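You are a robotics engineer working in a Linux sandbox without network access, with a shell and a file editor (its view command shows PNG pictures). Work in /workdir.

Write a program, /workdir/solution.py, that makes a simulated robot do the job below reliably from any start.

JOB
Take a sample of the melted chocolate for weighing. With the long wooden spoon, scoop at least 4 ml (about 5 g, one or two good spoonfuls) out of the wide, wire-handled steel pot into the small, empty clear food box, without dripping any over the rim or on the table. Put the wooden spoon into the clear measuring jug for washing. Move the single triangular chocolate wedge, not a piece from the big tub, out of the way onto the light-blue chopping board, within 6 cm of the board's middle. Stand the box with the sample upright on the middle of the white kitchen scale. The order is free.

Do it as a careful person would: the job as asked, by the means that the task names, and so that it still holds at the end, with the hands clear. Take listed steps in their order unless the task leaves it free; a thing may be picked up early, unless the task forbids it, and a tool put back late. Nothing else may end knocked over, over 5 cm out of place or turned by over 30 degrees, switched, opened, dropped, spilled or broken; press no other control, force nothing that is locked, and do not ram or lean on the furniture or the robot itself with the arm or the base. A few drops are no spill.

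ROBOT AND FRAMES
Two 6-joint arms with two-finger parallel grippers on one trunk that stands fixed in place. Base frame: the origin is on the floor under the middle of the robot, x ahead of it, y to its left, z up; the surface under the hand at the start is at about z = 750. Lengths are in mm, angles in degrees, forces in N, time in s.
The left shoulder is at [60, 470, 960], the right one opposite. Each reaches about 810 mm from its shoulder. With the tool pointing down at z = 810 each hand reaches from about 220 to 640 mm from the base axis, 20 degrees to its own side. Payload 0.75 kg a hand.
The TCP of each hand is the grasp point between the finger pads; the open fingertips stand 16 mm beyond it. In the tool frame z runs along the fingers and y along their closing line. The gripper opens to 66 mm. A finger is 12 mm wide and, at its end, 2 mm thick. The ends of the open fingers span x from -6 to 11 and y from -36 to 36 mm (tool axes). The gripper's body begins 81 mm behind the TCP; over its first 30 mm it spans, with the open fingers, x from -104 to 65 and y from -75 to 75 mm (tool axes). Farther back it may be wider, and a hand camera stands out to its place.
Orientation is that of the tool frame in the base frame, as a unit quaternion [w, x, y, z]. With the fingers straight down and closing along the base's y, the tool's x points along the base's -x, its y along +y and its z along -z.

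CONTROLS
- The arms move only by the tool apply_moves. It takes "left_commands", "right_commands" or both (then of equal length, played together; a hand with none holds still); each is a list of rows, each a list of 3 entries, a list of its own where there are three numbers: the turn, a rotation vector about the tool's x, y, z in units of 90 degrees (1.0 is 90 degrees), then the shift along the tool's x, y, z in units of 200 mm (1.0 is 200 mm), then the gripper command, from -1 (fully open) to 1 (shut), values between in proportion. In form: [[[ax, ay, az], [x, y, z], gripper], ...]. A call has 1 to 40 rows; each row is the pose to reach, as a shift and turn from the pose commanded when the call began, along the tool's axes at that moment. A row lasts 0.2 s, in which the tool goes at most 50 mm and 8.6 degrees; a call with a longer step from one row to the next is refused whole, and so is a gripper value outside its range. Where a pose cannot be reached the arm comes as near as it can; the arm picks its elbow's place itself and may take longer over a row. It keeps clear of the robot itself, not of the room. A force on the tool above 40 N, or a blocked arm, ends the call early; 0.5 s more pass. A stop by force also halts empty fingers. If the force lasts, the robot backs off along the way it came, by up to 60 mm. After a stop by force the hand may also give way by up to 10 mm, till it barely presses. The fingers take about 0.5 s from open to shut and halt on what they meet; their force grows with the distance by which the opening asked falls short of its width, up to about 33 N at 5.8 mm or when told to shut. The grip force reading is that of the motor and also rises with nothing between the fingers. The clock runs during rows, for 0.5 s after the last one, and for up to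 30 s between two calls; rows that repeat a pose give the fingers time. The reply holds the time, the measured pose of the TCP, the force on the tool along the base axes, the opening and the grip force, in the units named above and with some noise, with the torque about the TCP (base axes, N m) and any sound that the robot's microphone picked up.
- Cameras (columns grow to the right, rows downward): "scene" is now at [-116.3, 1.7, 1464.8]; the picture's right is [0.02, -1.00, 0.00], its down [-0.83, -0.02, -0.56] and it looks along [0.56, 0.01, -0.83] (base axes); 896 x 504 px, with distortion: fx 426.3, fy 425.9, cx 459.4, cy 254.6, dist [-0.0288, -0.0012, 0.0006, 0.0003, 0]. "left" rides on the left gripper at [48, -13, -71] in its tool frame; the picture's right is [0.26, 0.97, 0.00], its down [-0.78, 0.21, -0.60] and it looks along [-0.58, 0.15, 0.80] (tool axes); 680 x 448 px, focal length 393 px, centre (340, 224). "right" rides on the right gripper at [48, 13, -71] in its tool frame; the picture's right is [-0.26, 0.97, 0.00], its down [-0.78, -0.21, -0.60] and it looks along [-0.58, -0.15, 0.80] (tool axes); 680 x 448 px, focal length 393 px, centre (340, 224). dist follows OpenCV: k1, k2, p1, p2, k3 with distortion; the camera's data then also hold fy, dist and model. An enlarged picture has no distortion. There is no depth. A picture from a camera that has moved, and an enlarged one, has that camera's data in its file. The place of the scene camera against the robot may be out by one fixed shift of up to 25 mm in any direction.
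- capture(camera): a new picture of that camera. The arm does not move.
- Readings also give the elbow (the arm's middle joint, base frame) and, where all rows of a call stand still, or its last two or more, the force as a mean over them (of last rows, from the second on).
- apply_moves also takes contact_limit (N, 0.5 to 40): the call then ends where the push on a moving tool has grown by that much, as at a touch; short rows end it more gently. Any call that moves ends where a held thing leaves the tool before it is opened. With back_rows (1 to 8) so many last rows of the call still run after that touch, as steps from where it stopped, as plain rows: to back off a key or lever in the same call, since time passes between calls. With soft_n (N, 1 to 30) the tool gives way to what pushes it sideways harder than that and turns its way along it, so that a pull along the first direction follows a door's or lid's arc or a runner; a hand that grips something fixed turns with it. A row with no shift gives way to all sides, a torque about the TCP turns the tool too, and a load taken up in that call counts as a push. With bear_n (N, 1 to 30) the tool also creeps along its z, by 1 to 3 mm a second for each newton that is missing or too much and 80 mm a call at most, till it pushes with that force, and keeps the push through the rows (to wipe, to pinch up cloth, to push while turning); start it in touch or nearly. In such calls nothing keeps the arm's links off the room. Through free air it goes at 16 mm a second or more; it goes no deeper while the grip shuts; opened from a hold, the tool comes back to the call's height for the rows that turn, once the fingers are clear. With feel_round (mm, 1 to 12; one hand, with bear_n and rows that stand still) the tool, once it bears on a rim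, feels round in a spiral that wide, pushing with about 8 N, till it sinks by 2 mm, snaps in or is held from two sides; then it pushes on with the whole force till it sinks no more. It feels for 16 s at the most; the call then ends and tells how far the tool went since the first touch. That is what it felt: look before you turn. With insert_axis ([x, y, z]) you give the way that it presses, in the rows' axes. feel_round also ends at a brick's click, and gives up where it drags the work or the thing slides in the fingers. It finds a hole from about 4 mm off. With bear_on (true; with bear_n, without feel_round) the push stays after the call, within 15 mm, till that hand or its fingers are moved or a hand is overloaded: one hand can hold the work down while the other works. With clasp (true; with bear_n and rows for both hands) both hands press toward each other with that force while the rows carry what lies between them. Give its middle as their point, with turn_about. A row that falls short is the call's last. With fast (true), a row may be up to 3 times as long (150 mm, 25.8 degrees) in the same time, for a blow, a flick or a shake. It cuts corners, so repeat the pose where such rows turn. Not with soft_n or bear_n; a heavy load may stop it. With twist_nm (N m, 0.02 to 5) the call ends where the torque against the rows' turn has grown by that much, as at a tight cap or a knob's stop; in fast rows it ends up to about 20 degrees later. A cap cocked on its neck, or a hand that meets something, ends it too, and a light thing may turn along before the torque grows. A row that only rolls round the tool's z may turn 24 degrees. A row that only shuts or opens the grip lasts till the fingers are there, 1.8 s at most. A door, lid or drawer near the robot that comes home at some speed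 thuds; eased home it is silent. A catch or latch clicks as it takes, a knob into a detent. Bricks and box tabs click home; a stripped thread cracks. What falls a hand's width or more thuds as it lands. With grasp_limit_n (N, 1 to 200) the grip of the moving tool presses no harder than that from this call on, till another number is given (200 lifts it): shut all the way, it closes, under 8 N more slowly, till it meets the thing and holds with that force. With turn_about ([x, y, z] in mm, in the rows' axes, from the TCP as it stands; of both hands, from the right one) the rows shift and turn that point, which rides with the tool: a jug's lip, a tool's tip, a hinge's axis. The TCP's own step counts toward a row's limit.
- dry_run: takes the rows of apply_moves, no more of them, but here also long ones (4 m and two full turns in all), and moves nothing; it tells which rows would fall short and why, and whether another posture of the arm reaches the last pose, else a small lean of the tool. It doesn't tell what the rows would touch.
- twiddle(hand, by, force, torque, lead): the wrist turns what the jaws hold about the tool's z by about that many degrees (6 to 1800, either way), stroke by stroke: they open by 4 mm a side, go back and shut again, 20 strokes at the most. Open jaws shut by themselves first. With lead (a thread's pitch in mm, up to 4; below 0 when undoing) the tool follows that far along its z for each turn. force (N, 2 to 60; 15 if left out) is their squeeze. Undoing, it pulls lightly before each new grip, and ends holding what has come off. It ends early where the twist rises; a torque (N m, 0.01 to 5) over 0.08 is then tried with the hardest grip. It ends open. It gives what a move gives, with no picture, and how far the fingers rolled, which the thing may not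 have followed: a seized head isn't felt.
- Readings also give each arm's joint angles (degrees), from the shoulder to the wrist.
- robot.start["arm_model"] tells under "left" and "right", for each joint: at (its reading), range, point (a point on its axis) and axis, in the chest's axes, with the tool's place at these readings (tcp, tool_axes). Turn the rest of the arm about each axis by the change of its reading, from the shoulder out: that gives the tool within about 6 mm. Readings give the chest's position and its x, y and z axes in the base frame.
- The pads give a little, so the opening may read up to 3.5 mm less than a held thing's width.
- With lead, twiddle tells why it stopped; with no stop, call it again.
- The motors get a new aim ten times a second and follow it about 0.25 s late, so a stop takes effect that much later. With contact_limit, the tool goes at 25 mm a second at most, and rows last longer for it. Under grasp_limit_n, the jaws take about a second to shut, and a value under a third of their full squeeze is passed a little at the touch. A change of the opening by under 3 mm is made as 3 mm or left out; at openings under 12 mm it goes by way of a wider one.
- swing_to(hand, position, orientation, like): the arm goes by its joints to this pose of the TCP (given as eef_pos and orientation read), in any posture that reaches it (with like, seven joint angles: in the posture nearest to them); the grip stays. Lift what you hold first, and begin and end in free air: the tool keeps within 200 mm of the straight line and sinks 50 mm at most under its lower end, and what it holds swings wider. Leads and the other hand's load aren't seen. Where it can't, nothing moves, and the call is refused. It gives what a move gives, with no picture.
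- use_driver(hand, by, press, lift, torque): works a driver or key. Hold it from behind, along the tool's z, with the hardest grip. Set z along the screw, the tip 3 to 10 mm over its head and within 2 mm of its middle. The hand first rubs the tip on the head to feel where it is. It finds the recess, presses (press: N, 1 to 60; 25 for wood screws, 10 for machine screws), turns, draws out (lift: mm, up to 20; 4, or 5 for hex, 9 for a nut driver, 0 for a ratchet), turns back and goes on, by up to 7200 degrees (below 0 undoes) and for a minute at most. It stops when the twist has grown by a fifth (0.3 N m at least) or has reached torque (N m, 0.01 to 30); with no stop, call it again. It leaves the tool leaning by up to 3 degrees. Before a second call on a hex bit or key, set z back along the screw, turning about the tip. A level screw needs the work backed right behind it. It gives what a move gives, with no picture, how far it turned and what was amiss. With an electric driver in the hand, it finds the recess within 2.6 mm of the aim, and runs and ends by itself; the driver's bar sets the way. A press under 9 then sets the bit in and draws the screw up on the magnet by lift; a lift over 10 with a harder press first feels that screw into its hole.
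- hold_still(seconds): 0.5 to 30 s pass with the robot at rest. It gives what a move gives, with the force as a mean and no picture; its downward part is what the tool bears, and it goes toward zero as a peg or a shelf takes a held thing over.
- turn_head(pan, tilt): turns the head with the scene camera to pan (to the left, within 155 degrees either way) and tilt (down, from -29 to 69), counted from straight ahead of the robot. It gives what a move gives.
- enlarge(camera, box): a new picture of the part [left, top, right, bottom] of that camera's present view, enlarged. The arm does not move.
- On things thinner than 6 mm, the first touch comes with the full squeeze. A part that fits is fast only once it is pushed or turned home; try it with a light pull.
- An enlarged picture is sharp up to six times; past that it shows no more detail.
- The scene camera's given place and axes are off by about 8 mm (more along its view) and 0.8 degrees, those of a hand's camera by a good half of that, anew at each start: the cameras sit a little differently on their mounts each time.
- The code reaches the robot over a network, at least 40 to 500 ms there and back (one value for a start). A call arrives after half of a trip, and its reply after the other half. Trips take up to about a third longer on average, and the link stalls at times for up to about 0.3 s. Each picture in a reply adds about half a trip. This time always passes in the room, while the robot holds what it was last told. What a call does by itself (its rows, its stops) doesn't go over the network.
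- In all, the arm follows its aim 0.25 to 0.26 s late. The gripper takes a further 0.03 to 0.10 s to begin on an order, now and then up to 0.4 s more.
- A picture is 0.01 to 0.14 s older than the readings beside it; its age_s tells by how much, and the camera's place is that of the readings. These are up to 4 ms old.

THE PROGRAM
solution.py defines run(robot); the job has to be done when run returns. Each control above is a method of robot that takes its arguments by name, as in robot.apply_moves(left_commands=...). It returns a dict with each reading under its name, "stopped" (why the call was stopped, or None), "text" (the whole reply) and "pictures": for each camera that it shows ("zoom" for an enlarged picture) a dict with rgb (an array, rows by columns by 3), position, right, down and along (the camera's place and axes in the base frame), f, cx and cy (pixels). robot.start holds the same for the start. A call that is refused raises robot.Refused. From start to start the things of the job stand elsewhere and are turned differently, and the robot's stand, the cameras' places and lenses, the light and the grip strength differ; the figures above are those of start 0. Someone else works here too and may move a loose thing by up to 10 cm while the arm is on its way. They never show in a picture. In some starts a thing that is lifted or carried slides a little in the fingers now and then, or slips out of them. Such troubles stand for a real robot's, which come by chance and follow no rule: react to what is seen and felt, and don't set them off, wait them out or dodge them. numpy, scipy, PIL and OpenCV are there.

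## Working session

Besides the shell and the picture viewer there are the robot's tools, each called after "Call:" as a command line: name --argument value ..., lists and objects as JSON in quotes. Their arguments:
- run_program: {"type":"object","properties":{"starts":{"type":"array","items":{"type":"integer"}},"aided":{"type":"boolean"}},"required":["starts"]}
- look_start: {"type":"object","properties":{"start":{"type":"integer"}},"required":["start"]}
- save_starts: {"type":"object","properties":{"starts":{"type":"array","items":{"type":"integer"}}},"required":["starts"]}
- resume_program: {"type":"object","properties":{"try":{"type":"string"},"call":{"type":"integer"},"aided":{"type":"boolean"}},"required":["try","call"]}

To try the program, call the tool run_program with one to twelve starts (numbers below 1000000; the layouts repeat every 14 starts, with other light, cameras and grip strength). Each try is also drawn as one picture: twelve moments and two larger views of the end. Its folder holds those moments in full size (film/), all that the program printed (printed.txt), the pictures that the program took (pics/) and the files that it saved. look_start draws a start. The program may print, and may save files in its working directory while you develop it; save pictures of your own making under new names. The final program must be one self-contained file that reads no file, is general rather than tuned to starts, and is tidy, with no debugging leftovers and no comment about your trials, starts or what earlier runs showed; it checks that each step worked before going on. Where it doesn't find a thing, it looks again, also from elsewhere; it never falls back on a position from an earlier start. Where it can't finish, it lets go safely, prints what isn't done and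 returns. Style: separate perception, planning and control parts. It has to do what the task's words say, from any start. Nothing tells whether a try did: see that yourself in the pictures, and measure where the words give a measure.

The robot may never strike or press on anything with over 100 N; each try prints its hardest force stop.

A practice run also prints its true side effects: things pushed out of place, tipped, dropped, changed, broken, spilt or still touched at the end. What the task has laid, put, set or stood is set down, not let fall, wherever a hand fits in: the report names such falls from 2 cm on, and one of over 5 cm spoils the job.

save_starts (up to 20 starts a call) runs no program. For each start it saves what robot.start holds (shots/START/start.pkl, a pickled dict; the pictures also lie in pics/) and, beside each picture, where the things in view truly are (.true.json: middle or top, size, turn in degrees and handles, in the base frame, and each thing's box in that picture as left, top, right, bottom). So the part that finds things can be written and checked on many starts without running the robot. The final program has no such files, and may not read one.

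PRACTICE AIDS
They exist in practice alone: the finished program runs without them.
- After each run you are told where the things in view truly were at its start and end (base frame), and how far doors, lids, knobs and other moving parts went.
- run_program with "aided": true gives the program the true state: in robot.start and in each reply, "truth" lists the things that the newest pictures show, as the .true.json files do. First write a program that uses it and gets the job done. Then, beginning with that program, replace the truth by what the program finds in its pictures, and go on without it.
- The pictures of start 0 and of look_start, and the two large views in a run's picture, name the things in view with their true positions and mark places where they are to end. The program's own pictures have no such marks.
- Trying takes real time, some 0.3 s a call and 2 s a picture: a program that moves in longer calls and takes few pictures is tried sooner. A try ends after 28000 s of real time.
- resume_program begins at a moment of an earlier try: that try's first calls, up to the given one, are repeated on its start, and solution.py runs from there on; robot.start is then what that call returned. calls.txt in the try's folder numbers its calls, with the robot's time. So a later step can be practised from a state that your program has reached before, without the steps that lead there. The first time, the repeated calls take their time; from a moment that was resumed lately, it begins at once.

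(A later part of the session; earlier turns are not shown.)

```bash
cd /workdir; cat src/e_job.py | sed -n 1,420p
```

```text
# ----------------------------------------------------------------------------------------------
# The job
# ----------------------------------------------------------------------------------------------

TABLE_PARTS = (((450, 200), (260, 220)), ((430, -200), (260, 240)))
SIDE_POST = np.array([215.0, 275.0, 965.0])
VESSELS = (POT, BOX, JUG)
PAN_MIDDLE = 18.0
SMALL_SLIDES = ((3, 3, 3, 3, 1.5, 1), (7, 5, 5, 5, 5, 2), (12, 6, 6, 6, 16, 3))
LARGE_SLIDES = ((25, 12, 12, 8, 35, 5), (12, 8, 8, 25, 12, 4))
MOST_DIPS = 5
GOOD_SPOONFUL, ENOUGH_PUDDLE = 1300.0, 1150.0  # square mm; melted chocolate lies about 4 mm deep


class Scene:
    """Keeps track of where the things stand."""

    def __init__(self, robot):
        self.left, self.right = self.arms = Arm(robot, "left"), Arm(robot, "right")
        self.eyes = Eyes(robot, self.arms)
        self.things = {}
        self.last_seen = {}
        self.missed_at = {}
        self.missing = set()
        self.side_post = None

    def note(self, thing, pose):
        self.things[thing] = pose
        self.last_seen[thing] = pose.at
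        self.missing.discard(thing)

    def park(self, arm):
        """Takes a hand out of the scene camera's sight."""
        place = Pose(arm.linkage.shoulder + [240, -10 * arm.linkage.sign, 120], FINGERS_DOWN)
        if arm.tool.gap(place)[0] > 40:
            arm.travel(place, self.things)

    def is_watching(self):
        return self.side_post is not None and max(self.left.reading.gap(self.side_post)) < 1.0

    def watch_from_side(self):
        """Posts the left hand where its camera sees the pot and the box from the side."""
        if not self.is_watching():
            arm, target = self.left, (self.place(POT).at + self.place(BOX).at) / 2 + 105 * UP
            arm.set_opening(FULLY_OPEN)
            arm.travel(outlook(arm.linkage, arm.side, SIDE_POST, target, self.things), self.things)
            self.check_still([POT, BOX])
            self.eyes.set_up_side(without(self.things, WEDGE), POT)
            self.side_post = arm.reading

    def table_views(self):
        return [(self.eyes.area(centre, np.add(reach, 30)), centre, reach) for centre, reach in TABLE_PARTS]

    def spot(self, thing, views):
        """Notes the thing's place if one of the views (each with the middle and reach to search) shows it."""
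        best = max((search(view, thing, centre, reach, self.things) for view, centre, reach in views),
                   key=lambda sighting: sighting.score)
        if best.score >= thing.least_score:
            self.note(thing, best.pose)
        return best.score >= thing.least_score

    def survey(self):
        """Looks over the whole table."""
        for arm in self.arms:
            if not self.things:
                self.eyes.from_hand(arm)
            if not arm.held and not (arm is self.left and self.is_watching()):
                self.park(arm)
        if not self.things:
            self.eyes.face_table()
            self.eyes.level_camera(TABLE_PARTS)
        views = self.table_views()
        for thing in (SCALE, BOARD, BOX, POT, JUG, SPOON, WEDGE):
            if thing not in (self.left.held, self.right.held):
                self.spot(thing, views)

    def outlooks(self, thing):
        """Views in which to look for a thing: near its last place, over the table, and from above with each hand."""
        if thing in self.last_seen:
            centre = self.last_seen[thing]
            yield [(self.eyes.area(centre, [STRAY + 0.7 * thing.radius] * 2), centre, (STRAY, STRAY))]
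        for arm in self.arms:
            if not arm.held:
                self.park(arm)
        yield self.table_views()
        for arm, (centre, reach) in zip(self.arms, TABLE_PARTS):
            if not arm.held:
                target = np.array([*centre, TABLE])
                place = target + [-60, -110 * arm.linkage.sign, 380]
                arm.set_opening(FULLY_OPEN)
                arm.travel(outlook(arm.linkage, arm.side, place, target, self.things), self.things)
                view, _ = self.eyes.from_hand_among(arm, without(self.things, thing))
                self.park(arm)
                yield [(view, centre, reach)]

    def find(self, thing):
        if not any(self.spot(thing, views) for views in self.outlooks(thing)):
            raise Trouble(f"the {thing.name} is not to be seen")
        return self.things[thing]

    def place(self, thing):
        return self.things[thing] if thing in self.things and thing not in self.missing else self.find(thing)

    def check_still(self, things, view=None, within=5.0):
        """Makes sure that none of the things has been moved, as far as they show.

        A thing that was missed once and then found where it had been is hard to see, and is judged less strictly.
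        """
        things = [thing for thing in things if thing in self.things]
        view = view or self.eyes.close_up(
            np.vstack([corners(self.things[thing].at, [90 + 0.6 * thing.radius] * 2, 80) for thing in things]), 18.0)
        for arm in self.arms:
            if arm.held:
                view.hide(carried(arm.load, arm.tool), 8.0)
        for thing in things:
            old = self.things[thing]
            elusive = thing in self.missed_at and max(self.missed_at[thing].gap(old)) < 5
            new = track(view, thing, self.things, 25.0 if elusive else within)
            if new is not old and (new is not None or within < 10 and not elusive):
                self.missed_at[thing] = old
                if new is None:
                    self.missing.add(thing)
                else:
                    self.note(thing, new)
                raise Trouble(f"the {thing.name} has been moved")

    def align(self, arm, thing, grasp, spread, blur):
        """Finds the hand's true place against the thing, with the hand's camera, and returns its view."""
        view, error = self.eyes.from_hand_among(arm, self.things, spread, blur)
        pose = self.things[thing]
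        rest, score = camera_error(view, pose.at, placed(thing.edges, pose), (2, 2, 1, 0.2, 0.2, 1), 8.0)
        view.camera, error = rest @ view.camera, rest @ error
        self.check_still([thing], view, 12.0)
        if score < 0.55 * thing.least_score:
            raise Trouble(f"the {thing.name} is not under the hand")
        spot = Pose((pose @ grasp.tool).at, pose.axes)
        from_tool = (error @ arm.tool).inverse() @ spot
        arm.observe(lambda tool, _: spot.miss(tool @ from_tool), (1.2, 1.2, 3, 1.2, 1.2, 1.2))
        return view


class Handler:
    """Takes things up and sets them down with one arm."""

    def __init__(self, scene, arm):
        self.scene, self.arm, self.things = scene, arm, scene.things
        self.taken_from = None

    def approach(self, thing, grasp):
        """Brings the open hand just short of its grip, in stages, looking at each."""
        arm, scene, tool = self.arm, self.scene, self.things[thing] @ grasp.tool
        near = [other for other, pose in self.things.items()
                if other is thing or other in VESSELS and np.linalg.norm(pose.at - tool.at) < 280]
        distances = (165, 85) if thing is SPOON else (95,)
        arm.set_opening(FULLY_OPEN)
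        arm.travel(backed(tool, distances[0]).moved(20 * tool.axes[:, 0]), self.things)
        for distance in distances:
            first = distance == distances[0]
            if not first:
                arm.set_opening(grasp.opening)
                arm.reach(backed(tool, distance), 12.0, 8.0)
            scene.check_still(near)
            view = scene.align(arm, thing, grasp, (14, 14, 4) if first else (6, 6, 3), 14.0)
            if thing is SPOON:
                scene.check_still([JUG], view, 20.0)
        arm.reach(backed(tool, 55), 10.0, 5.0)
        scene.align(arm, thing, grasp, (5, 5, 3), 10.0)
        arm.set_opening(grasp.opening)
        arm.reach(backed(tool, 32), 8.0, 2.5)
        scene.align(arm, thing, grasp, (2.5, 2.5, 2), 8.0)

    def take(self, thing, grasp):
        self.approach(thing, grasp)
        arm, tool = self.arm, self.things[thing] @ grasp.tool
        if grasp.grounded:
            arm.reach(backed(tool, 7 + abs(tool.axes[2, 1]) * grasp.opening / 2), 6.0, 5.0)
            for opening in (24, 16):
                arm.set_opening(opening)
                arm.touch_down(25)
                arm.ease_off()
            arm.observe(lambda hand, _: hand.at[2] - tool.at[2] - 1.0, [1.0])
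        else:
            arm.reach(tool, 6.0, 4.0)
        arm.set_opening(0)
        arm.held, arm.grasp = thing, grasp
        arm.belief.take_hold(grasp.tool.moved(UP * (arm.tool.at[2] - tool.at[2])).inverse())
        self.taken_from = self.things.pop(thing)
        arm.check_hold()

    def set_down(self, target):
        arm, tool = self.arm, target @ self.arm.in_hand.inverse()
        arm.reach(tool.moved(UP * 12), 8.0, 3.0)
        arm.check_hold()
        arm.lower(arm.tool.at[2] - tool.at[2] + 1)
        self.scene.note(arm.held, target)
        arm.held = None
        arm.set_opening(arm.grasp.opening)
        arm.reach(backed(arm.tool, 70), 12.0, 10.0)

    def put(self, target, support=None):
        """Carries the held thing, just high enough, to its place on the support."""
        arm, height = self.arm, max(self.taken_from.at[2], target.at[2]) + 22
        arm.reach(arm.tool.moved(UP * max(0.0, height - (arm.tool @ arm.in_hand).at[2])), 8.0, 8.0)
        arm.check_hold()
        over = target.moved(UP * (height - target.at[2]))
        arm.travel(over @ arm.in_hand.inverse(), without(self.things, support, SCALE))
        arm.check_hold()
        if support:
            self.scene.check_still([support])
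        self.set_down(target)

    def get_clear(self):
        """After a trouble: notes a lost thing, and draws the hand or the spoon back from what is near."""
        arm = self.arm
        if arm.held:
            arm.wait(0.6)
        if arm.held and not arm.holds():
            self.scene.last_seen[arm.held] = (arm.tool @ arm.in_hand).at
            arm.held = None
        if arm.held is SPOON:
            tip = (arm.tool @ arm.in_hand).point(SPOON_TIP, 0, 0)
            in_jug = JUG in self.things and np.linalg.norm((tip - self.things[JUG].at)[:2]) < 90
            rise = TABLE + (JUG_RIM if in_jug else BOX_RIM) + 40 - tip[2]
            if rise > 0:
                arm.reach(arm.tool.moved(UP * rise), 10.0, 15.0)
        elif not arm.held and arm.tool.at[2] < 880:
            arm.set_opening(max(arm.opening, arm.grasp.opening if arm.grasp else 0))
            arm.reach(backed(arm.tool, 70), 10.0, 15.0)

    def put_back(self):
        if self.arm.held:
            self.put(self.taken_from)

    def let_go(self):
        """Sets the held thing down where it is."""
        if self.arm.held:
            pose = self.arm.tool @ self.arm.in_hand
            self.set_down(standing(*pose.at[:2], pose.yaw, floor_under(pose.at, self.things)))


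class Porter(Handler):
    """The left arm's work: the wedge and the box."""

    def wedge_is_placed(self):
        if self.arm.held:
            return False
        self.scene.park(self.arm)
        board, wedge = self.scene.find(BOARD), self.scene.find(WEDGE)
        return wedge.at[2] == TABLE + BOARD_TOP and np.linalg.norm((wedge.at - board.at)[:2]) < 42

    def move_wedge(self):
        arm, board = self.arm, self.scene.place(BOARD).at
        start = self.taken_from if arm.held else self.things[WEDGE]
        others = without(self.things, WEDGE, SCALE, BOARD)
        spot = board + 12 * unit((arm.linkage.shoulder - board) * [1, 1, 0])
        places = [standing(*spot[:2], yaw, TABLE + BOARD_TOP) for yaw in range(0, 360, 15)]

        def place_cost(place, tool):
            return (strain(arm.linkage, [place @ tool, backed(place @ tool, 70)], others, FULLY_OPEN)
                    + abs(wrap(place.yaw - start.yaw)) / 45)

        if not arm.held:
            self.take(WEDGE, easiest(wedge_grasps(), lambda grasp: grasp_strain(arm.linkage, grasp, start, others)
                                     + min(place_cost(place, grasp.tool) for place in places), "take the wedge"))
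        self.put(easiest(places, lambda place: place_cost(place, arm.in_hand.inverse()), "the board"), BOARD)

    def box_is_placed(self):
        if self.arm.held:
            return False
        self.scene.park(self.arm)
        scale, box = self.scene.find(SCALE), self.scene.find(BOX)
        return np.linalg.norm(box.at - scale.point(PAN_MIDDLE, 0, SCALE_TOP)) < 16

    def weigh_box(self):
        arm, scale = self.arm, self.scene.place(SCALE)
        start = self.taken_from if arm.held else self.things[BOX]
        place = scale @ standing(PAN_MIDDLE, 0, 180 * round(wrap(start.yaw - scale.yaw) / 180), SCALE_TOP)
        others = without(self.things, BOX, SCALE)
        if not arm.held:
            self.take(BOX, easiest(box_grasps(), lambda grasp: sum(
                grasp_strain(arm.linkage, grasp, pose, others) for pose in (start, place)), "take the box"))
        self.put(place, SCALE)


class Sampler(Handler):
    """The right arm's work: the spoon."""

    def __init__(self, scene, arm):
        super().__init__(scene, arm)
        self.dipped = False
        self.dips = 0
        self.puddle = 0.0
        self.lean_bearing = None

    def spoon(self):
        return self.arm.tool @ self.arm.in_hand

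    def guide(self, poses, step):
        """Leads the held spoon through the poses."""
        way = sum((level_way(first, last, step) for first, last in zip([self.spoon()] + poses, poses)), [])
        self.arm.follow([pose @ self.arm.in_hand.inverse() for pose in way])
        self.arm.check_hold()

    def transit(self, last):
        return level_transit(self.arm.linkage, self.arm.in_hand, self.spoon(), last, self.things)

    def look_at_spoon(self, *vessels):
        """Finds the held spoon from above and from the side, checks the vessels' places, and returns the view from above."""
        arm, eyes, spoon = self.arm, self.scene.eyes, self.spoon()
        ends = spoon.place([[SPOON_TIP, 0, 0], [-SPOON_TIP, 0, 0]])
        around = [corners(self.things[vessel].at, [vessel.solids[0][1] / 2 + 25] * 2, 60) for vessel in vessels]
        for margin, spreads, least_score in ((45, SMALL_SLIDES, 0.88), (130, SMALL_SLIDES + LARGE_SLIDES, 0.72)):
            points = np.vstack([ends + side * margin for side in np.vstack([np.eye(3), -np.eye(3)])])
            above = eyes.close_up(np.vstack([points, *around]))
            views = [view for view in (above, eyes.from_side(points)) if view.shows(placed(SPOON.edges, spoon)).mean() > 0.2]
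            sightings = held_spoon(views, spoon, arm.tool, spreads) if views else []
            if sightings and np.mean([sighting.score for sighting in sightings]) > least_score:
                break
        else:
            raise Trouble("the spoon is not to be seen in the hand")
        gauges = sum((spoon_gauges(view, sighting.pose) for view, sighting in zip(views, sightings)), [])
        arm.observe(lambda tool, in_hand: [gauge(tool @ in_hand) for gauge, _ in gauges], [noise for _, noise in gauges])
        above.hide(arm.balls(), 12.0)
        self.scene.check_still(vessels, above)
        return above

    def take_spoon(self):
        arm = self.arm
        self.dipped, self.lean_bearing = False, None
        for _ in range(3):
            self.scene.park(arm)
            spoon, others = self.scene.find(SPOON), without(self.things, SPOON)
            grasp = best_scooping_grasp(arm.linkage, spoon, others)
            if grasp:
                break
            grasp, place = spoon_shift(arm.linkage, spoon, others)
            self.take(SPOON, grasp)
            arm.reach(arm.tool.moved(UP * 10), 4.0, 8.0)
            self.set_down(place)
        else:
            raise Trouble("no free way to take the spoon")
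        self.take(SPOON, grasp)
        arm.reach(arm.tool.moved(UP * 165), 12.0, 8.0)
        arm.renew_aim()
        arm.check_hold()

    def go_over_pot(self):
        """Brings the spoon level over the pot and returns the yaw for scooping."""
        costs = scoop_options(self.arm.linkage, self.arm.in_hand, self.things)
        yaw = easiest(costs, costs.get, "the pot")
        self.guide(self.transit(tip_way(self.things[POT], yaw, [ABOVE_POT])[0])[:-1], 18.0)
        return yaw

    def scoop(self):
        pot, yaw = self.things[POT], self.go_over_pot()
        self.look_at_spoon(POT, JUG)
        self.guide(tip_way(pot, yaw, DIP[:2]), 12.0)
        self.look_at_spoon(POT)
        self.guide(tip_way(pot, yaw, DIP[1:]), 7.0)
        if self.spoon().point(SPOON_TIP, 0, SPOON_AXIS)[2] > TABLE + DIP[-1][1] + 2.5:
            self.guide(tip_way(pot, yaw, DIP[-1:]), 7.0)
        self.guide(tip_way(pot, yaw, SCOOP, SCOOP_ROLL), 5.0)
        self.dipped, self.dips = True, self.dips + 1
        self.look_at_spoon(POT)
        self.guide(tip_way(pot, yaw, SCOOP[-1:]), 5.0)
        self.arm.wait(4.0)
        self.guide(tip_way(pot, yaw, [OVER_POT]), 6.0)

    def spoonful(self):
        return spoonful_area(self.look_at_spoon(POT, BOX), self.spoon()) if self.dipped else 0

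    def fill_spoon(self):
        load = self.spoonful()
        for _ in range(2):
            if load < GOOD_SPOONFUL and self.dips < MOST_DIPS:
                self.scoop()
                load = self.spoonful()
        if load < GOOD_SPOONFUL / 3:
            raise Trouble("the spoon comes up empty")

    def pour(self, vessel):
        arm, place = self.arm, self.scene.place(vessel)
        bearing = arm.linkage.bearing(place.at)
        yaw, side = easiest([(bearing + turned, side) for turned in range(-40, 41, 10) for side in (-1, 1)],
                            lambda way: spoon_strain(arm.linkage, arm.in_hand, pour_way(place, *way), self.things, vessel)
                            + abs(way[0] - bearing) / 10, f"the {vessel.name}")
        way = pour_way(place, yaw, side)
        self.guide(self.transit(way[0]), 12.0)
        self.look_at_spoon(vessel)
        self.dipped = False
        self.guide(way, 8.0)
        arm.wait(5.0)
        self.guide(way[-2::-1], 8.0)
        self.look_at_spoon(BOX, POT)

    def has_sample(self):
        return self.puddle >= ENOUGH_PUDDLE

    def add_spoonful(self):
        for vessel in (POT, BOX):
            self.scene.place(vessel)
        self.scene.watch_from_side()
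        if not self.arm.held:
            self.take_spoon()
            self.scene.watch_from_side()
        self.fill_spoon()
        self.pour(BOX)
        self.go_over_pot()
        box = self.things[BOX]
        self.puddle = puddle_area(self.scene.eyes.area(box.at, (100, 100), BOX_RIM), box)

    def spoon_is_in_jug(self):
        if self.arm.held or self.lean_bearing is None:
            return False
        self.scene.park(self.arm)
        jug = self.things[JUG]
        view = self.scene.eyes.close_up(np.vstack([corners(jug.at, (70, 70), 0), corners(jug.at, (140, 140), 270)[1::2]]))
        return leaning_spoon_score(view, jug, self.lean_bearing) > 0.75

    def spoon_to_jug(self):
```

```bash
cd /workdir; sed -n 420,520p src/e_job.py; cat src/d_control.py
```

```text
    def spoon_to_jug(self):
        arm = self.arm
        if not arm.held:
            self.take_spoon()
        if self.dipped:
            self.scene.watch_from_side()
            self.pour(POT)
        if JUG in self.scene.missing:
            self.scene.park(arm)
        self.scene.place(JUG)
        self.scene.watch_from_side()
        self.scene.check_still([JUG])
        jug, start = self.things[JUG], self.spoon()

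        def way(yaw):
            into = tip_way(jug, yaw, INTO_JUG)
            high = start.moved(UP * (into[0].at[2] - start.at[2]))
            return [high] + level_way(high, into[0], 40.0) + into

        yaw = easiest(np.arange(-180, 180, 10.0), lambda yaw: abs(wrap(yaw - start.yaw)) / 100
                      + spoon_strain(arm.linkage, arm.in_hand, way(yaw), self.things, JUG), "the jug")
        poses = way(yaw)
        self.guide(poses[:-4], 18.0)
        self.look_at_spoon(JUG)
        self.guide(poses[-4:-2], 12.0)
        self.look_at_spoon(JUG)
        self.lean_bearing = yaw + 180
        self.guide(poses[-3:], 9.0)
        arm.held = None
        arm.set_opening(36)
        arm.reach(backed(arm.tool, 60), 10.0, 10.0)
        arm.reach(arm.tool.moved(UP * 60), 15.0, 10.0)


class Job:
    """Runs the steps, each until it is seen to be done."""

    def __init__(self, robot):
        self.troubles = (Trouble, robot.Refused)
        self.scene = Scene(robot)
        self.porter, self.sampler = Porter(self.scene, self.scene.left), Sampler(self.scene, self.scene.right)

    def attempt(self, action):
        """The action's result, or False after a trouble, from which it recovers."""
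        try:
            return action()
        except self.troubles as trouble:
            print(f"Trouble: {trouble}")
            self.recover()
            return False

    def recover(self):
        for action in (self.porter.get_clear, self.sampler.get_clear, self.scene.survey):
            try:
                action()
            except self.troubles as trouble:
                print(f"Trouble: {trouble}")

    def achieve(self, is_done, act, tries):
        def step(last):
            if is_done():
                return True
            if not last:
                act()
            return False

        return any(self.attempt(lambda: step(count == tries)) for count in range(tries + 1))

    def free_hand(self, handler):
        for action in (handler.put_back, handler.let_go, lambda: self.scene.park(handler.arm)):
            self.attempt(action)

    def run(self):
        """Returns what is not done."""
        porter, sampler = self.porter, self.sampler
        self.attempt(self.scene.survey)
        for thing in (SCALE, BOARD, *VESSELS):
            self.attempt(lambda: self.scene.place(thing))
        self.achieve(porter.wedge_is_placed, porter.move_wedge, 5)
        self.free_hand(porter)
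        done = {"4 ml of chocolate in the box": self.achieve(sampler.has_sample, sampler.add_spoonful, 10),
                "the spoon in the jug": self.achieve(sampler.spoon_is_in_jug, sampler.spoon_to_jug, 7)}
        self.free_hand(sampler)
        for goal, is_done, act in (("the wedge on the board", porter.wedge_is_placed, porter.move_wedge),
                                   ("the box on the scale", porter.box_is_placed, porter.weigh_box)):
            done[goal] = self.achieve(is_done, act, 5)
            self.free_hand(porter)
        return [goal for goal in done if not done[goal]]


def run(robot):
    undone = Job(robot).run()
    print("Not done: " + ", ".join(undone) if undone else "The job is done.")
# ----------------------------------------------------------------------------------------------
# Control: the arms and the cameras
# ----------------------------------------------------------------------------------------------

# How far the soft joints rest from their aim after turning up and after turning down.
JOINT_LAG = np.array([[-0.25, -0.05, -0.28, -0.37, -0.35, -0.22], [0.25, 1.75, 0.85, 0.28, 0.28, 0.27]])


class Belief:
    """Where a hand and what it holds truly are in the scene camera's frame.

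    A Kalman filter over the joints' offsets, the shift of the arm, and the shift and turn of the held thing in the hand.
    """

    UNKNOWN = np.array([1.2, 0.8, 0.8, 2.5, 2.5, 3.0, 12, 12, 3, 0, 0, 0, 0, 0, 0])
    DRIFT = np.array([0.1, 0.1, 0.15, 0.5, 0.5, 0.5, 1, 1, 0.7, 0.5, 0.1, 0.3, 1.4, 0.6, 0.2])
    NEW_HOLD = np.array([0, 0, 0, 0.5, 0.5, 0.5, 4, 4, 2, 6, 1, 3, 10, 5, 1.5])
    SLIP = np.array([0, 0, 0, 0, 0, 0, 0, 0, 0, 10, 0.5, 4, 6, 12, 1.5])

    def __init__(self, side):
        self.side = side
        self.state = np.zeros(15)
        self.cover = np.diag(self.UNKNOWN ** 2)
        self.first_hold = LEVEL

    def linkage(self, state=None):
        state = self.state if state is None else state
        return Linkage(self.side, state[:6], state[6:9])

    def in_hand(self, state=None):
        state = self.state if state is None else state
        return swivel(10.0 * UP, state[9:]) @ self.first_hold

    def loosen(self, spread):
        self.cover = self.cover + np.diag(spread ** 2)

    def take_hold(self, in_hand):
        self.first_hold = in_hand
        self.state[9:] = self.cover[9:] = self.cover[:, 9:] = 0
        self.loosen(self.NEW_HOLD)

    def observe(self, joints, miss, noise):
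        """Takes in an observation; miss(tool, in_hand) tells by how much a belief misses it."""
        def missed(state):
            return np.atleast_1d(miss(self.linkage(state).tool(joints), self.in_hand(state)))

        self.loosen(self.DRIFT)
        state = self.state
        for k in range(4):
            base = missed(state)
            slope = np.stack([missed(state + step) - base for step in 0.01 * np.eye(15)], 1) / 0.01
            doubt = np.linalg.inv(slope @ self.cover @ slope.T + np.diag(np.square(noise)))
            if k == 0 and base @ doubt @ base > 14 + 1.5 * len(base):
                self.loosen(self.SLIP)
                continue
            gain = self.cover @ slope.T @ doubt
            state = self.state - gain @ (base - slope @ (state - self.state))
        self.state, self.cover = state, self.cover - gain @ slope @ self.cover


class Arm:
    """Moves one hand to poses in the scene camera's frame, making up for the joints' lag."""

    def __init__(self, robot, side):
        self.robot, self.side = robot, side
        self.nominal, self.belief = Linkage(side), Belief(side)
        self.read(robot.start)
        self.aim = self.reading
        self.aim_known = True
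        self.lag = JOINT_LAG.copy()
        self.opening = FULLY_OPEN
        self.held = None
        self.grasp = None

    def read(self, reply):
        w, x, y, z = reply[self.side + "_orientation"]
        self.reading = Pose(np.array(reply[self.side + "_eef_pos"], float), Rotation.from_quat([x, y, z, w]).as_matrix())
        self.joints = self.nominal.joints(self.reading)
        self.width = float(reply[self.side + "_gripper_width"])

    @property
    def linkage(self):
        return self.belief.linkage()

    @property
    def tool(self):
        return self.linkage.tool(self.joints)

    @property
    def in_hand(self):
        return self.belief.in_hand()

    @property
    def load(self):
        """The balls of the held thing in the tool's frame."""
        return carried(LOAD_BALLS[self.held], self.in_hand) if self.held else None

    def observe(self, miss, noise):
        self.belief.observe(self.joints, miss, noise)

    def balls(self):
        """The balls of the arm and the hand where they are now."""
        return np.vstack([self.linkage.balls(self.joints), carried(finger_balls(self.width), self.tool)])

    def send(self, aims, **options):
        grip = 1 - 2 * self.opening / FULLY_OPEN
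        steps = [self.aim.inverse() @ aim for aim in aims]
        rows = [[(to_rotvec(step.axes) / 90).tolist(), (step.at / 200).tolist(), float(grip)] for step in steps]
        reply = self.robot.apply_moves(**{self.side + "_commands": rows}, **options)
        self.read(reply)
        self.aim = aims[-1]
        self.aim_known = self.aim_known and "out of reach" not in reply["text"]
        if reply["stopped"]:
            self.forget_aim()
            raise Trouble(f"the {self.side} arm was stopped: {reply['stopped']}")

    def forget_aim(self):
        self.aim = self.nominal.tool(self.joints - self.lag.mean(0))
        self.aim_known = False

    def follow(self, tools):
        """Goes through the tool poses, a row for each."""
        wanted = self.linkage.joints(stack(tools))
        for first in range(0, len(wanted), 30):
            self.follow_joints(wanted[first:first + 30])
        distance, angle = self.tool.gap(tools[-1])
        if distance > 30 or angle > 8:
            self.forget_aim()
            raise Trouble(f"the {self.side} arm did not get to its place")

    def follow_joints(self, wanted):
        lag = self.joints - self.nominal.joints(self.aim)
        before, way, aims = self.joints, np.zeros(6), [self.aim]
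        for joints in wanted:
            step = joints - before
            lag = lag + np.clip(np.abs(step) / 0.15, 0, 1) * (np.where(step > 0, *self.lag) - lag)
            way = np.where(np.abs(step) > 0.15, np.sign(step), way)
            before = joints
            aims += through([aims[-1], self.nominal.tool(joints - lag)], 48.0, 8.3)
        for first in range(1, len(aims), 40):
            self.send(aims[first:first + 40])
        missed = np.clip(self.joints - before, -1.5, 1.5)
        self.lag += missed * (0.3 * (way != 0) + 0.3 * np.array([way > 0, way < 0]))

    def reach(self, tool, step=20.0, within=2.5):
        """Goes straight to the pose and corrects what is left."""
        for _ in range(3):
            self.follow(through([self.tool, tool], step))
            if self.tool.gap(tool)[0] < within:
                break

    def lower(self, depth):
        """Goes down once, without pressing on if something is in the way."""
        self.send(through([self.aim, self.aim.moved(-UP * depth)], 4.0))

    def renew_aim(self):
        """Gives the arm a known aim again; only in free air."""
        if not self.aim_known:
            x, y, z, w = Rotation.from_matrix(self.aim.axes).as_quat()
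            self.read(self.robot.swing_to(hand=self.side, position=self.aim.at.tolist(), orientation=[w, x, y, z],
                                          like=np.insert(self.joints, 2, 0.0).tolist()))
            self.aim_known = True

    def travel(self, tool, things):
        self.follow(free_way(self.linkage, self.tool, tool, things, self.width, self.load))
        self.renew_aim()

    def wait(self, seconds):
        self.send([self.aim] * min(40, max(1, int(seconds / 0.2))))

    def set_opening(self, opening):
        if abs(opening - self.opening) > 1 or opening == 0:
            self.opening = opening
            self.wait(0.8)

    def touch_down(self, farthest):
        """Creeps along the fingers until they, or what they hold, bear lightly on something."""
        start = self.reading
        for _ in range(2 + int(farthest / 5)):
            before = self.reading
            self.send([self.aim] * 6, bear_n=3)
            self.forget_aim()
            if (self.reading.at - before.at) @ before.axes[:, 2] < 1.5:
                return
            if start.gap(self.reading)[0] > farthest:
                break
        raise Trouble(f"the {self.side} hand found nothing to bear on")

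    def ease_off(self):
        """Takes the weight off the fingertips without lifting them."""
        self.send([self.aim.moved(UP * 6.0)])
        self.forget_aim()

    def holds(self):
        return self.held is not None and self.grasp.widths[0] <= self.width <= self.grasp.widths[1]

    def check_hold(self):
        if not self.holds():
            raise Trouble(f"the {self.held.name} is not in the {self.side} hand")


def corners(centre, reach, height):
    """The corners of a block that stands on the table."""
    return np.array([(centre[0] + x * reach[0], centre[1] + y * reach[1], TABLE + z)
                     for x in (-1, 1) for y in (-1, 1) for z in (0, height)])


class Eyes:
    """Takes the pictures, and puts their cameras into the scene camera's frame."""

    def __init__(self, robot, arms):
        self.robot, self.arms = robot, arms
        self.fix = LEVEL
        self.mounts = {arm: (LEVEL, 0.6) for arm in arms}
        self.whole = self.side = self.side_tool = None

    def face_table(self):
        self.robot.turn_head(pan=0.0, tilt=55.0)
        self.whole = View(self.robot.capture(camera="scene")["pictures"]["scene"], self.fix)

    def level_camera(self, parts):
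        """Takes the error out of the scene camera's height, by how large the scale looks."""
        for centre, reach in parts:
            sighting = search(self.area(centre, np.add(reach, 30)), SCALE, centre, reach, {}, slack=12.0)
            if sighting.score >= SCALE.least_score:
                lift = UP * (TABLE - sighting.pose.at[2])
                self.fix = self.fix.moved(lift)
                self.whole.camera = self.whole.camera.moved(lift)
                return

    def enlarged(self, camera, whole, points):
        """An enlarged picture that shows all the points, given a whole view of that camera."""
        pixels = whole.project(np.asarray(points, float))
        limit = np.array(whole.rgb.shape[1::-1]) - 1
        low = np.clip(pixels.min(0), 0, limit - 60)
        high = np.clip(pixels.max(0), low + 60, limit)
        return self.robot.enlarge(camera=camera, box=[int(value) for value in (*low, *high)])["pictures"]["zoom"]

    def close_up(self, points, margin=4.0):
        view = View(self.enlarged("scene", self.whole, points), self.fix)
        for arm in self.arms:
            view.hide(arm.balls(), margin)
        return view

    def area(self, centre, reach, height=90.0):
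        return self.close_up(corners(centre, reach, height))

    def hand_view(self, arm, picture, tool):
        view = View(picture, self.mounts[arm][0] @ arm.reading.inverse())
        view.hide_fingers(arm.width)
        view.camera = tool @ view.camera
        return view

    def from_hand(self, arm):
        """A picture of a hand's camera. Until its place on the mount is sure, the fingers in it are used to find that."""
        picture = self.robot.capture(camera=arm.side)["pictures"][arm.side]
        if self.mounts[arm][1] < 0.9:
            self.mounts[arm] = max(self.mounts[arm], mount_error(View(picture, arm.reading.inverse()), arm.width),
                                   key=lambda mount: mount[1])
        return self.hand_view(arm, picture, arm.tool)

    def from_hand_among(self, arm, things, spread=(14, 14, 6), blur=14.0):
        """A picture of a hand's camera, whose place is corrected by the things in it, and that correction."""
        view = self.from_hand(arm)
        error = camera_error(view, arm.tool.at, all_edges(things), (*spread, 3, 3, 3), blur)[0] if things else LEVEL
        view.camera = error @ view.camera
        return view, error

    def set_up_side(self, things, nearest):
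        """Finds out where the left hand's camera looks from, by the things and most exactly by one of them."""
        arm = self.arms[0]
        self.side, error = self.from_hand_among(arm, things)
        self.side_tool = error @ arm.tool
        pieces = placed(nearest.edges, things[nearest])
        view = self.from_side(pieces.reshape(-1, 3))
        error, score = camera_error(view, things[nearest].at, pieces, (2, 2, 2, 0.2, 0.2, 0.2), 14.0)
        self.side_tool = error @ self.side_tool
        if score < 0.7 * nearest.least_score:
            raise Trouble(f"the {nearest.name} is not to be seen from the side")

    def from_side(self, points):
        view = self.hand_view(self.arms[0], self.enlarged("left", self.side, points), self.side_tool)
        view.hide(self.arms[1].balls(), 0.0)
        return view
```

```bash
cd /workdir; cat src/c_plan.py
```

```text
# ----------------------------------------------------------------------------------------------
# Planning: the arm's linkage, room around it, and the ways of the hand and the spoon
# ----------------------------------------------------------------------------------------------

UPPER_ARM, FOREARM, HAND = np.array([60.0, 0.0, 300.0]), 300.0, 199.7
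FINGERTIPS, FULLY_OPEN = np.array([3.0, 0.0, 16.0]), 66.0
WRIST_TO_TOOL = np.array([[0.0, 0.0, 1.0], [0.0, 1.0, 0.0], [-1.0, 0.0, 0.0]])
JOINTS_LOW = np.array([-175.0, -104.0, 2.0, -175.0, 8.0, -175.0])
JOINTS_HIGH = np.array([175.0, 70.0, 178.0, 175.0, 121.0, 175.0])
STAND_FRONT, STAND_TOP = 188.0, 835.0

FOREARM_BALLS = np.array([(x, 0, 0, 40) for x in range(0, 301, 50)] + [(x, 0, -35, 38) for x in (190, 230)], float)
HAND_BALLS = np.array(
    [(x, y, -96, 17) for x in (-21, 0, 21) for y in (-59, -30, 0, 30, 59)]
    + [(x, y, -96, 17) for x in (-55, -87) for y in (-12, 12)]
    + [(-80, 0, -128, 28), (48, 0, -88, 24), (0, 0, -135, 45), (0, 0, -190, 40)], float)
SPOON_BALLS = np.array(
    [(x, 0, SPOON_AXIS, 7) for x in range(-143, 70, 14)]
    + [(x, y, 8, 8) for x in (88, 107, 126) for y in (-13, 13)] + [(141, 0, 8, 8)], float)
LOAD_BALLS = {SPOON: SPOON_BALLS,
              WEDGE: np.array([(x, y, 8, 8) for x, y in WEDGE_CORNERS], float),
              BOX: np.array([(x, y, 8, 8) for x in (-68, -23, 23, 68) for y in (-33, 33)], float)}


def stack(poses):
    return Pose(np.array([pose.at for pose in poses]), np.array([pose.axes for pose in poses]))


def through(poses, step, swing=4.0):
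    """Poses along straight lines through the given ones, without the first."""
    out = []
    for first, last in zip(poses, poses[1:]):
        distance, angle = first.gap(last)
        count = int(np.ceil(max(distance / step, angle / swing, 1)))
        out += [first.toward(last, k / count) for k in range(1, count + 1)]
    return out


def carried(balls, pose):
    centres = pose.place(balls[:, :3])
    return np.concatenate([centres, np.broadcast_to(balls[:, 3:], centres.shape[:-1] + (1,))], -1)


class Linkage:
    """One arm with its elbow up and its wrist bent down. All methods take stacks.

    offsets is how far the joints truly stand from their readings, shift how far the shoulder from its place.
    """

    def __init__(self, side, offsets=0.0, shift=0.0):
        self.sign = 1.0 if side == "right" else -1.0
        self.offsets = offsets
        self.shoulder = np.array([60.0, -470.0 * self.sign, 960.0]) + shift
        self.span = np.linalg.norm(UPPER_ARM) + FOREARM

    def bearing(self, point):
        return heading(point - self.shoulder)

    def links(self, joints):
        """The poses of the forearm and the tool."""
        swing, lift, bend, twist, tilt, roll = np.moveaxis(joints + self.offsets, -1, 0)
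        elbow = self.shoulder + attitude(self.sign * swing, lift) @ UPPER_ARM
        forearm = attitude(self.sign * swing, lift + bend - 90, self.sign * twist)
        wrist = elbow + FOREARM * forearm[..., 0]
        axes = forearm @ turn(1, tilt) @ turn(0, self.sign * roll) @ WRIST_TO_TOOL
        return Pose(elbow, forearm), Pose(wrist + HAND * axes[..., 2], axes)

    def tool(self, joints):
        return self.links(joints)[1]

    def joints(self, tool):
        x, y, z = np.moveaxis(tool.at - HAND * tool.axes[..., 2] - self.shoulder, -1, 0)
        swing, out, upper = np.degrees(np.arctan2(y, x)), np.hypot(x, y), np.linalg.norm(UPPER_ARM)
        far = np.hypot(out, z)
        rise = np.arctan2(z, out) + np.arccos(np.clip((upper ** 2 + far ** 2 - FOREARM ** 2) / (2 * upper * far), -1, 1))
        lift = np.degrees(np.arctan2(UPPER_ARM[2], UPPER_ARM[0]) - rise)
        dip = np.degrees(np.arctan2(upper * np.sin(rise) - z, out - upper * np.cos(rise)))
        hand = np.swapaxes(attitude(swing, dip), -1, -2) @ tool.axes @ WRIST_TO_TOOL.T
        twist = np.degrees(np.arctan2(hand[..., 1, 0], -hand[..., 2, 0]))
        tilt = np.degrees(np.arccos(np.clip(hand[..., 0, 0], -1, 1)))
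        roll = np.degrees(np.arctan2(hand[..., 0, 1], hand[..., 0, 2]))
        joints = [self.sign * swing, lift, dip + 90 - lift, self.sign * twist, tilt, self.sign * roll]
        return np.stack(joints, -1) - self.offsets

    def leeway(self, tools):
        """The least margin along a path, to the joints' ends in degrees or to full stretch in half mm."""
        joints = self.joints(tools)
        if len(joints) > 1 and np.abs(np.diff(joints, axis=0)).max() > 100:
            return -50.0
        stretch = self.span - np.linalg.norm(tools.at - HAND * tools.axes[..., 2] - self.shoulder, axis=-1).max()
        return float(min((joints - JOINTS_LOW).min(), (JOINTS_HIGH - joints).min(), stretch / 2))

    def balls(self, joints):
        """Balls (x, y, z, radius) that enclose the arm and the hand without its fingers."""
        forearm, tool = self.links(joints)
        upper = self.shoulder + np.linspace(0.4, 0.85, 4)[:, None] * (forearm.at - self.shoulder)[..., None, :]
        upper = np.concatenate([upper, np.full(upper.shape[:-1] + (1,), 40.0)], -1)
        return np.concatenate([upper, carried(FOREARM_BALLS, forearm), carried(HAND_BALLS, tool)], -2)


def finger_balls(width):
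    return np.array([(0, side * (width / 2 + out), z, radius) for side in (-1, 1)
                     for out, z, radius in ((2, 9, 7), (5, -6, 10), (9, -24, 14), (14, -45, 18), (17, -68, 20))], float)


def clearance(balls, things):
    """The least gap between the balls and the things (a pose for each shape) or the robot's stand."""
    balls = balls.reshape(-1, 4)

    def gap(beside, above):
        outside = np.hypot(np.maximum(beside, 0), np.maximum(above, 0))
        return (outside + np.minimum(np.maximum(beside, above), 0) - balls[:, 3]).min()

    gaps = [gap(balls[:, 0] - STAND_FRONT, balls[:, 2] - STAND_TOP)]
    for thing, pose in things.items():
        local = pose.inverse().place(balls[:, :3])
        for middle, length, width, radius, height in thing.solids:
            over = np.abs(local[:, :2] - [middle, 0]) - [length / 2 - radius, width / 2 - radius]
            beside = np.linalg.norm(np.maximum(over, 0), axis=1) + np.minimum(over.max(1), 0) - radius
            gaps.append(gap(beside, local[:, 2] - height))
    return float(min(gaps))


def without(things, *left_out):
    return {thing: pose for thing, pose in things.items() if thing not in left_out}


def strain(linkage, tools, things, width, load=None):
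    """How near a path of the tool comes to the arm's limits and to things: 0 is at ease, inf won't do.

    load is the balls of what is held, in the tool's frame.
    """
    tools = stack(tools)
    leeway = linkage.leeway(tools)
    if leeway < 2:
        return np.inf
    body = linkage.balls(linkage.joints(tools))
    small = finger_balls(width) if load is None else np.vstack([finger_balls(width), load])
    room = min(clearance(body, things), clearance(carried(small, tools), things) + 8,
               (body[..., 2] - body[..., 3]).min() - TABLE)
    return np.inf if room < 2 else (max(0.0, 16 - leeway) ** 2 + max(0.0, 26 - room) ** 2) / 10


def easiest(options, cost, what):
    """The option of least cost."""
    options = list(options)
    costs = [cost(option) for option in options]
    if not np.isfinite(min(costs, default=np.inf)):
        raise Trouble(f"no free way to {what}")
    return options[int(np.argmin(costs))]


def joint_way(linkage, first, last):
    """Tool poses from one pose to another with all joints turning evenly."""
    ends = linkage.joints(stack([first, last]))
    tools = linkage.tool(np.linspace(ends[0], ends[1], 25))
    poses = [Pose(at, axes) for at, axes in zip(tools.at, tools.axes)]
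    lengths = np.array([a.gap(b) for a, b in zip(poses, poses[1:])]).max(0) * 24
    tools = linkage.tool(np.linspace(ends[0], ends[1], 2 + int(max(lengths[0] / 28, lengths[1] / 5))))
    return [Pose(at, axes) for at, axes in zip(tools.at[1:], tools.axes[1:])]


def free_way(linkage, first, last, things, width, load=None):
    """A way through free air: up as far as is needed, across, and down."""
    def way(height):
        over = [pose.moved(UP * max(0.0, height - pose.at[2])) for pose in (first, last)]
        return (through([first, over[0]], 20), joint_way(linkage, *over), through([over[1], last], 20))

    def cost(height):
        rising, across, sinking = way(height)
        if min(linkage.leeway(stack(rising)), linkage.leeway(stack(sinking))) < 0:
            return np.inf
        return strain(linkage, across, things, width, load) + (height - lowest) / 20

    lowest = min(first.at[2], last.at[2])
    return sum(way(easiest(lowest + np.arange(0, 200, 20.0), cost, "move the hand")), [])


def pinch(point, yaw, lean=0.0, side_lean=0.0):
    """The tool with its fingertips at the point, closing across the yaw and leaning along it."""
    axes = attitude(yaw, 0.0, side_lean) @ turn(1, -lean) @ FINGERS_DOWN
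    return Pose(np.asarray(point, float) - axes @ FINGERTIPS, axes)


def backed(tool, distance):
    """The tool drawn back along its fingers."""
    return tool.moved(-distance * tool.axes[:, 2])


@dataclass(frozen=True, eq=False)
class Grasp:
    """A way to hold a thing: the tool in the thing's frame, and how much less it is liked than the best."""
    tool: Pose
    opening: float
    widths: tuple
    grounded: bool
    dislike: float


def wedge_grasps():
    """Grips on a corner and the side across from it; the fingers lean so that they cannot miss the corner."""
    grasps = []
    for k, dislike in ((2, 0), (1, 6)):
        corner, first, last = np.roll(WEDGE_CORNERS, -k, axis=0)
        along = unit(last - first)
        middle = (corner + first + along * ((corner - first) @ along)) / 2
        for way in (along, -along):
            grasps += [Grasp(pinch((*(middle + way * 8 * np.tan(np.radians(lean))), 6), heading(way), lean),
                             FULLY_OPEN, (25, 60), False, dislike + abs(abs(lean) - 28) / 4 + (lean < 0))
                       for lean in (-28, -18, 18, 28)]
    return grasps


def box_grasps():
    walls = [((0, side * 42), 0, 0) for side in (-1, 1)] + [((side * 78, 0), 90, 6) for side in (-1, 1)]
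    return [Grasp(pinch((*spot, BOX_RIM - 30), yaw + flip, lean), 40, (1.1, 12), False, dislike + lean / 10)
            for spot, yaw, dislike in walls for flip in (0, 180) for lean in (0, 12)]


def spoon_grasp(back, lean, side_lean, dislike, flip=0):
    """A grip on the spoon's handle, that far back from its tip."""
    point = (SPOON_TIP - back, SPOON_AXIS * np.tan(np.radians(side_lean)) * (-1 if flip else 1), 0)
    return Grasp(pinch(point, flip, lean, side_lean), 44, (7, 15), True, dislike + side_lean ** 2 / 40)


def scooping_grasps():
    """The less the fingers lean, the deeper the handle lies between them."""
    return [spoon_grasp(back, lean, side, abs(back - 188) / 6 + lean ** 2 / 50)
            for back in (176, 192, 208) for lean in (0, 8, 16) for side in range(-15, 11, 5)]


def shifting_grasps():
    return [spoon_grasp(back, lean, side, abs(back - 130) / 50 + abs(lean) / 10 + flip / 60, flip)
            for back in (100, 130, 240, 260, 280) for lean in (-15, 0, 15) for side in (-10, 0, 10) for flip in (0, 180)]


def grasp_strain(linkage, grasp, pose, things):
    tool = pose @ grasp.tool
    way = [backed(tool, distance) for distance in (90, 50, 25, 0)] + [tool.moved(UP * 45)]
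    return grasp.dislike + strain(linkage, way, things, grasp.opening)


def spoon_shift(linkage, spoon, things):
    """For a spoon that lies hemmed in: a grip to shift it by, and a place near by with room to take it."""
    def place_cost(place):
        way = stack(through([spoon, place], 15.0, 6.0))
        if clearance(carried(SPOON_BALLS, way), things) < min(4.0, clearance(carried(SPOON_BALLS, spoon), things)):
            return np.inf
        return grasp_strain(linkage, usual, place, things) + spoon.gap(place)[0] / 15 + spoon.gap(place)[1] / 8

    def cost(option):
        grasp, place = option
        return costs[place] + sum(grasp_strain(linkage, grasp, pose, things) for pose in (spoon, place))

    usual = spoon_grasp(192, 8, 0, 0)
    places = [spoon @ standing(ahead, aside, yaw, 0.0)
              for ahead in (-30, 0, 30) for aside in range(-90, 91, 15) for yaw in (-24, -12, 0, 12, 24)]
    costs = {place: place_cost(place) for place in places}
    grasps = sorted(shifting_grasps(), key=lambda grasp: grasp_strain(linkage, grasp, spoon, things))[:10]
    return easiest([(grasp, place) for grasp in grasps for place in sorted(places, key=costs.get)[:8]], cost, "free the spoon")


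def spoon_by(spot, point, yaw, pitch=0.0, roll=0.0):
    """The spoon with the spot of its axis (x in its frame) at the point."""
    axes = attitude(yaw, pitch, roll)
    return Pose(np.asarray(point, float) - axes @ [spot, 0.0, SPOON_AXIS], axes)


def tip_way(vessel, yaw, stations, roll=0.0):
    """Spoon poses at a vessel from stations: the tip's lead over the middle, its height, the pitch."""
    return [spoon_by(SPOON_TIP, vessel.at + attitude(yaw) @ [lead, 0, height], yaw, pitch, roll)
            for lead, height, pitch in stations]


FULL_PITCH, EMPTY_PITCH = 1.0, 8.0  # the bowl stays the lowest part, so nothing runs down the handle
ABOVE_POT = (36, 120, EMPTY_PITCH)
DIP = ((33, 92, 20), (30, 72, 36), (30, 42, 36), (31, 10, 36))
SCOOP = ((37, 12, 31), (42, 22, 26), (44, 35, 19), (42, 47, 12), (42, 60, 6), (42, 74, 2))
SCOOP_ROLL = 2.0  # makes up for the wrist's play
OVER_POT = (42, 92, FULL_PITCH)
POUR = ((FULL_PITCH, 0), (8, 28), (15, 55), (22, 80))
INTO_JUG = ((40, JUG_RIM + 34, EMPTY_PITCH), (25, JUG_RIM + 28, 30), (5, JUG_RIM + 20, 66),
            (10, JUG_RIM - 55, 66), (24, 12, 66))


def spoon_strain(linkage, in_hand, poses, things, vessel):
    """The strain of a way of the spoon at a vessel, which the spoon but not the hand may come close to."""
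    tools = [pose @ in_hand.inverse() for pose in poses]
    return (strain(linkage, tools, things, 12.0)
            + strain(linkage, tools, without(things, vessel), 12.0, carried(SPOON_BALLS, in_hand)))


def scoop_options(linkage, in_hand, things):
    """The cost of scooping at each of some yaws."""
    pot = things[POT]
    bearing = linkage.bearing(pot.at)
    return {bearing + turned: abs(turned + 10) / 10 + spoon_strain(
        linkage, in_hand, tip_way(pot, bearing + turned, (ABOVE_POT, *DIP, *SCOOP, OVER_POT)), things, POT)
        for turned in range(-40, 41, 10)}


def best_scooping_grasp(linkage, spoon, things):
    """The grip that is easiest to take and to scoop with, or None if the spoon lies hemmed in."""
    costs = {grasp: grasp_strain(linkage, grasp, spoon, things) for grasp in scooping_grasps()}
    best, least = None, 45.0
    for grasp in sorted(costs, key=costs.get):
        if costs[grasp] < min(least, 30):
            cost = costs[grasp] + min(scoop_options(linkage, grasp.tool.inverse(), things).values())
            if cost < least:
                best, least = grasp, cost
    return best


def pour_way(vessel, yaw, side):
    """Spoon poses from level over the box or the pot to tipped to one side."""
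    over = vessel.at + attitude(yaw) @ [0, 11 * side, BOX_RIM + 36]
    return [spoon_by(SPOON_BOWL + 12, over, yaw, pitch, side * roll) for pitch, roll in POUR]


def level_way(first, last, step=14.0):
    """Spoon poses that bring its bowl straight from one place to another, keeping it level."""
    def by_bowl(pose):
        return Pose(pose.point(SPOON_BOWL, 0, SPOON_AXIS), pose.axes)

    offset = Pose(-np.array([SPOON_BOWL, 0, SPOON_AXIS]), np.eye(3))
    return [pose @ offset for pose in through([by_bowl(first), by_bowl(last)], step, 3.0)]


def level_transit(linkage, in_hand, first, last, things):
    """Spoon poses that lead across to the last one, as high up as is needed."""
    def way(rise):
        height = max(pose.point(SPOON_BOWL, 0, 0)[2] for pose in (first, last)) + rise
        return [pose.moved(UP * max(0.0, height - pose.point(SPOON_BOWL, 0, 0)[2])) for pose in (first, last)]

    def cost(rise):
        return spoon_strain(linkage, in_hand, level_way(*way(rise), 25.0), things, None) + abs(rise) / 4

    return way(easiest(range(0, 140, 20), cost, "carry the spoon")) + [last]


def camera_aimed(side, place, target, roll):
    """The tool pose that puts a hand's camera at the place, looking at the target."""
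    sign = 1 if side == "right" else -1
    mount = np.array([[-0.26 * sign, 0.97, 0], [-0.78, -0.21 * sign, -0.6], [-0.58, -0.15 * sign, 0.8]]).T
    mount = Pose(np.array([48.0, 13.0 * sign, -71.0]), Rotation.from_matrix(mount).as_matrix())
    along = unit(target - place)
    right = unit(np.cross(along, UP))
    return Pose(place, np.stack([right, np.cross(along, right), along], 1) @ turn(2, roll)) @ mount.inverse()


def outlook(linkage, side, place, target, things):
    """The easiest tool pose from which a hand's camera looks at the target."""
    return easiest([camera_aimed(side, place, target, roll) for roll in range(-180, 180, 15)],
                   lambda tool: strain(linkage, [tool], things, FULLY_OPEN) + tool.axes[2, 2], "look from there")
```

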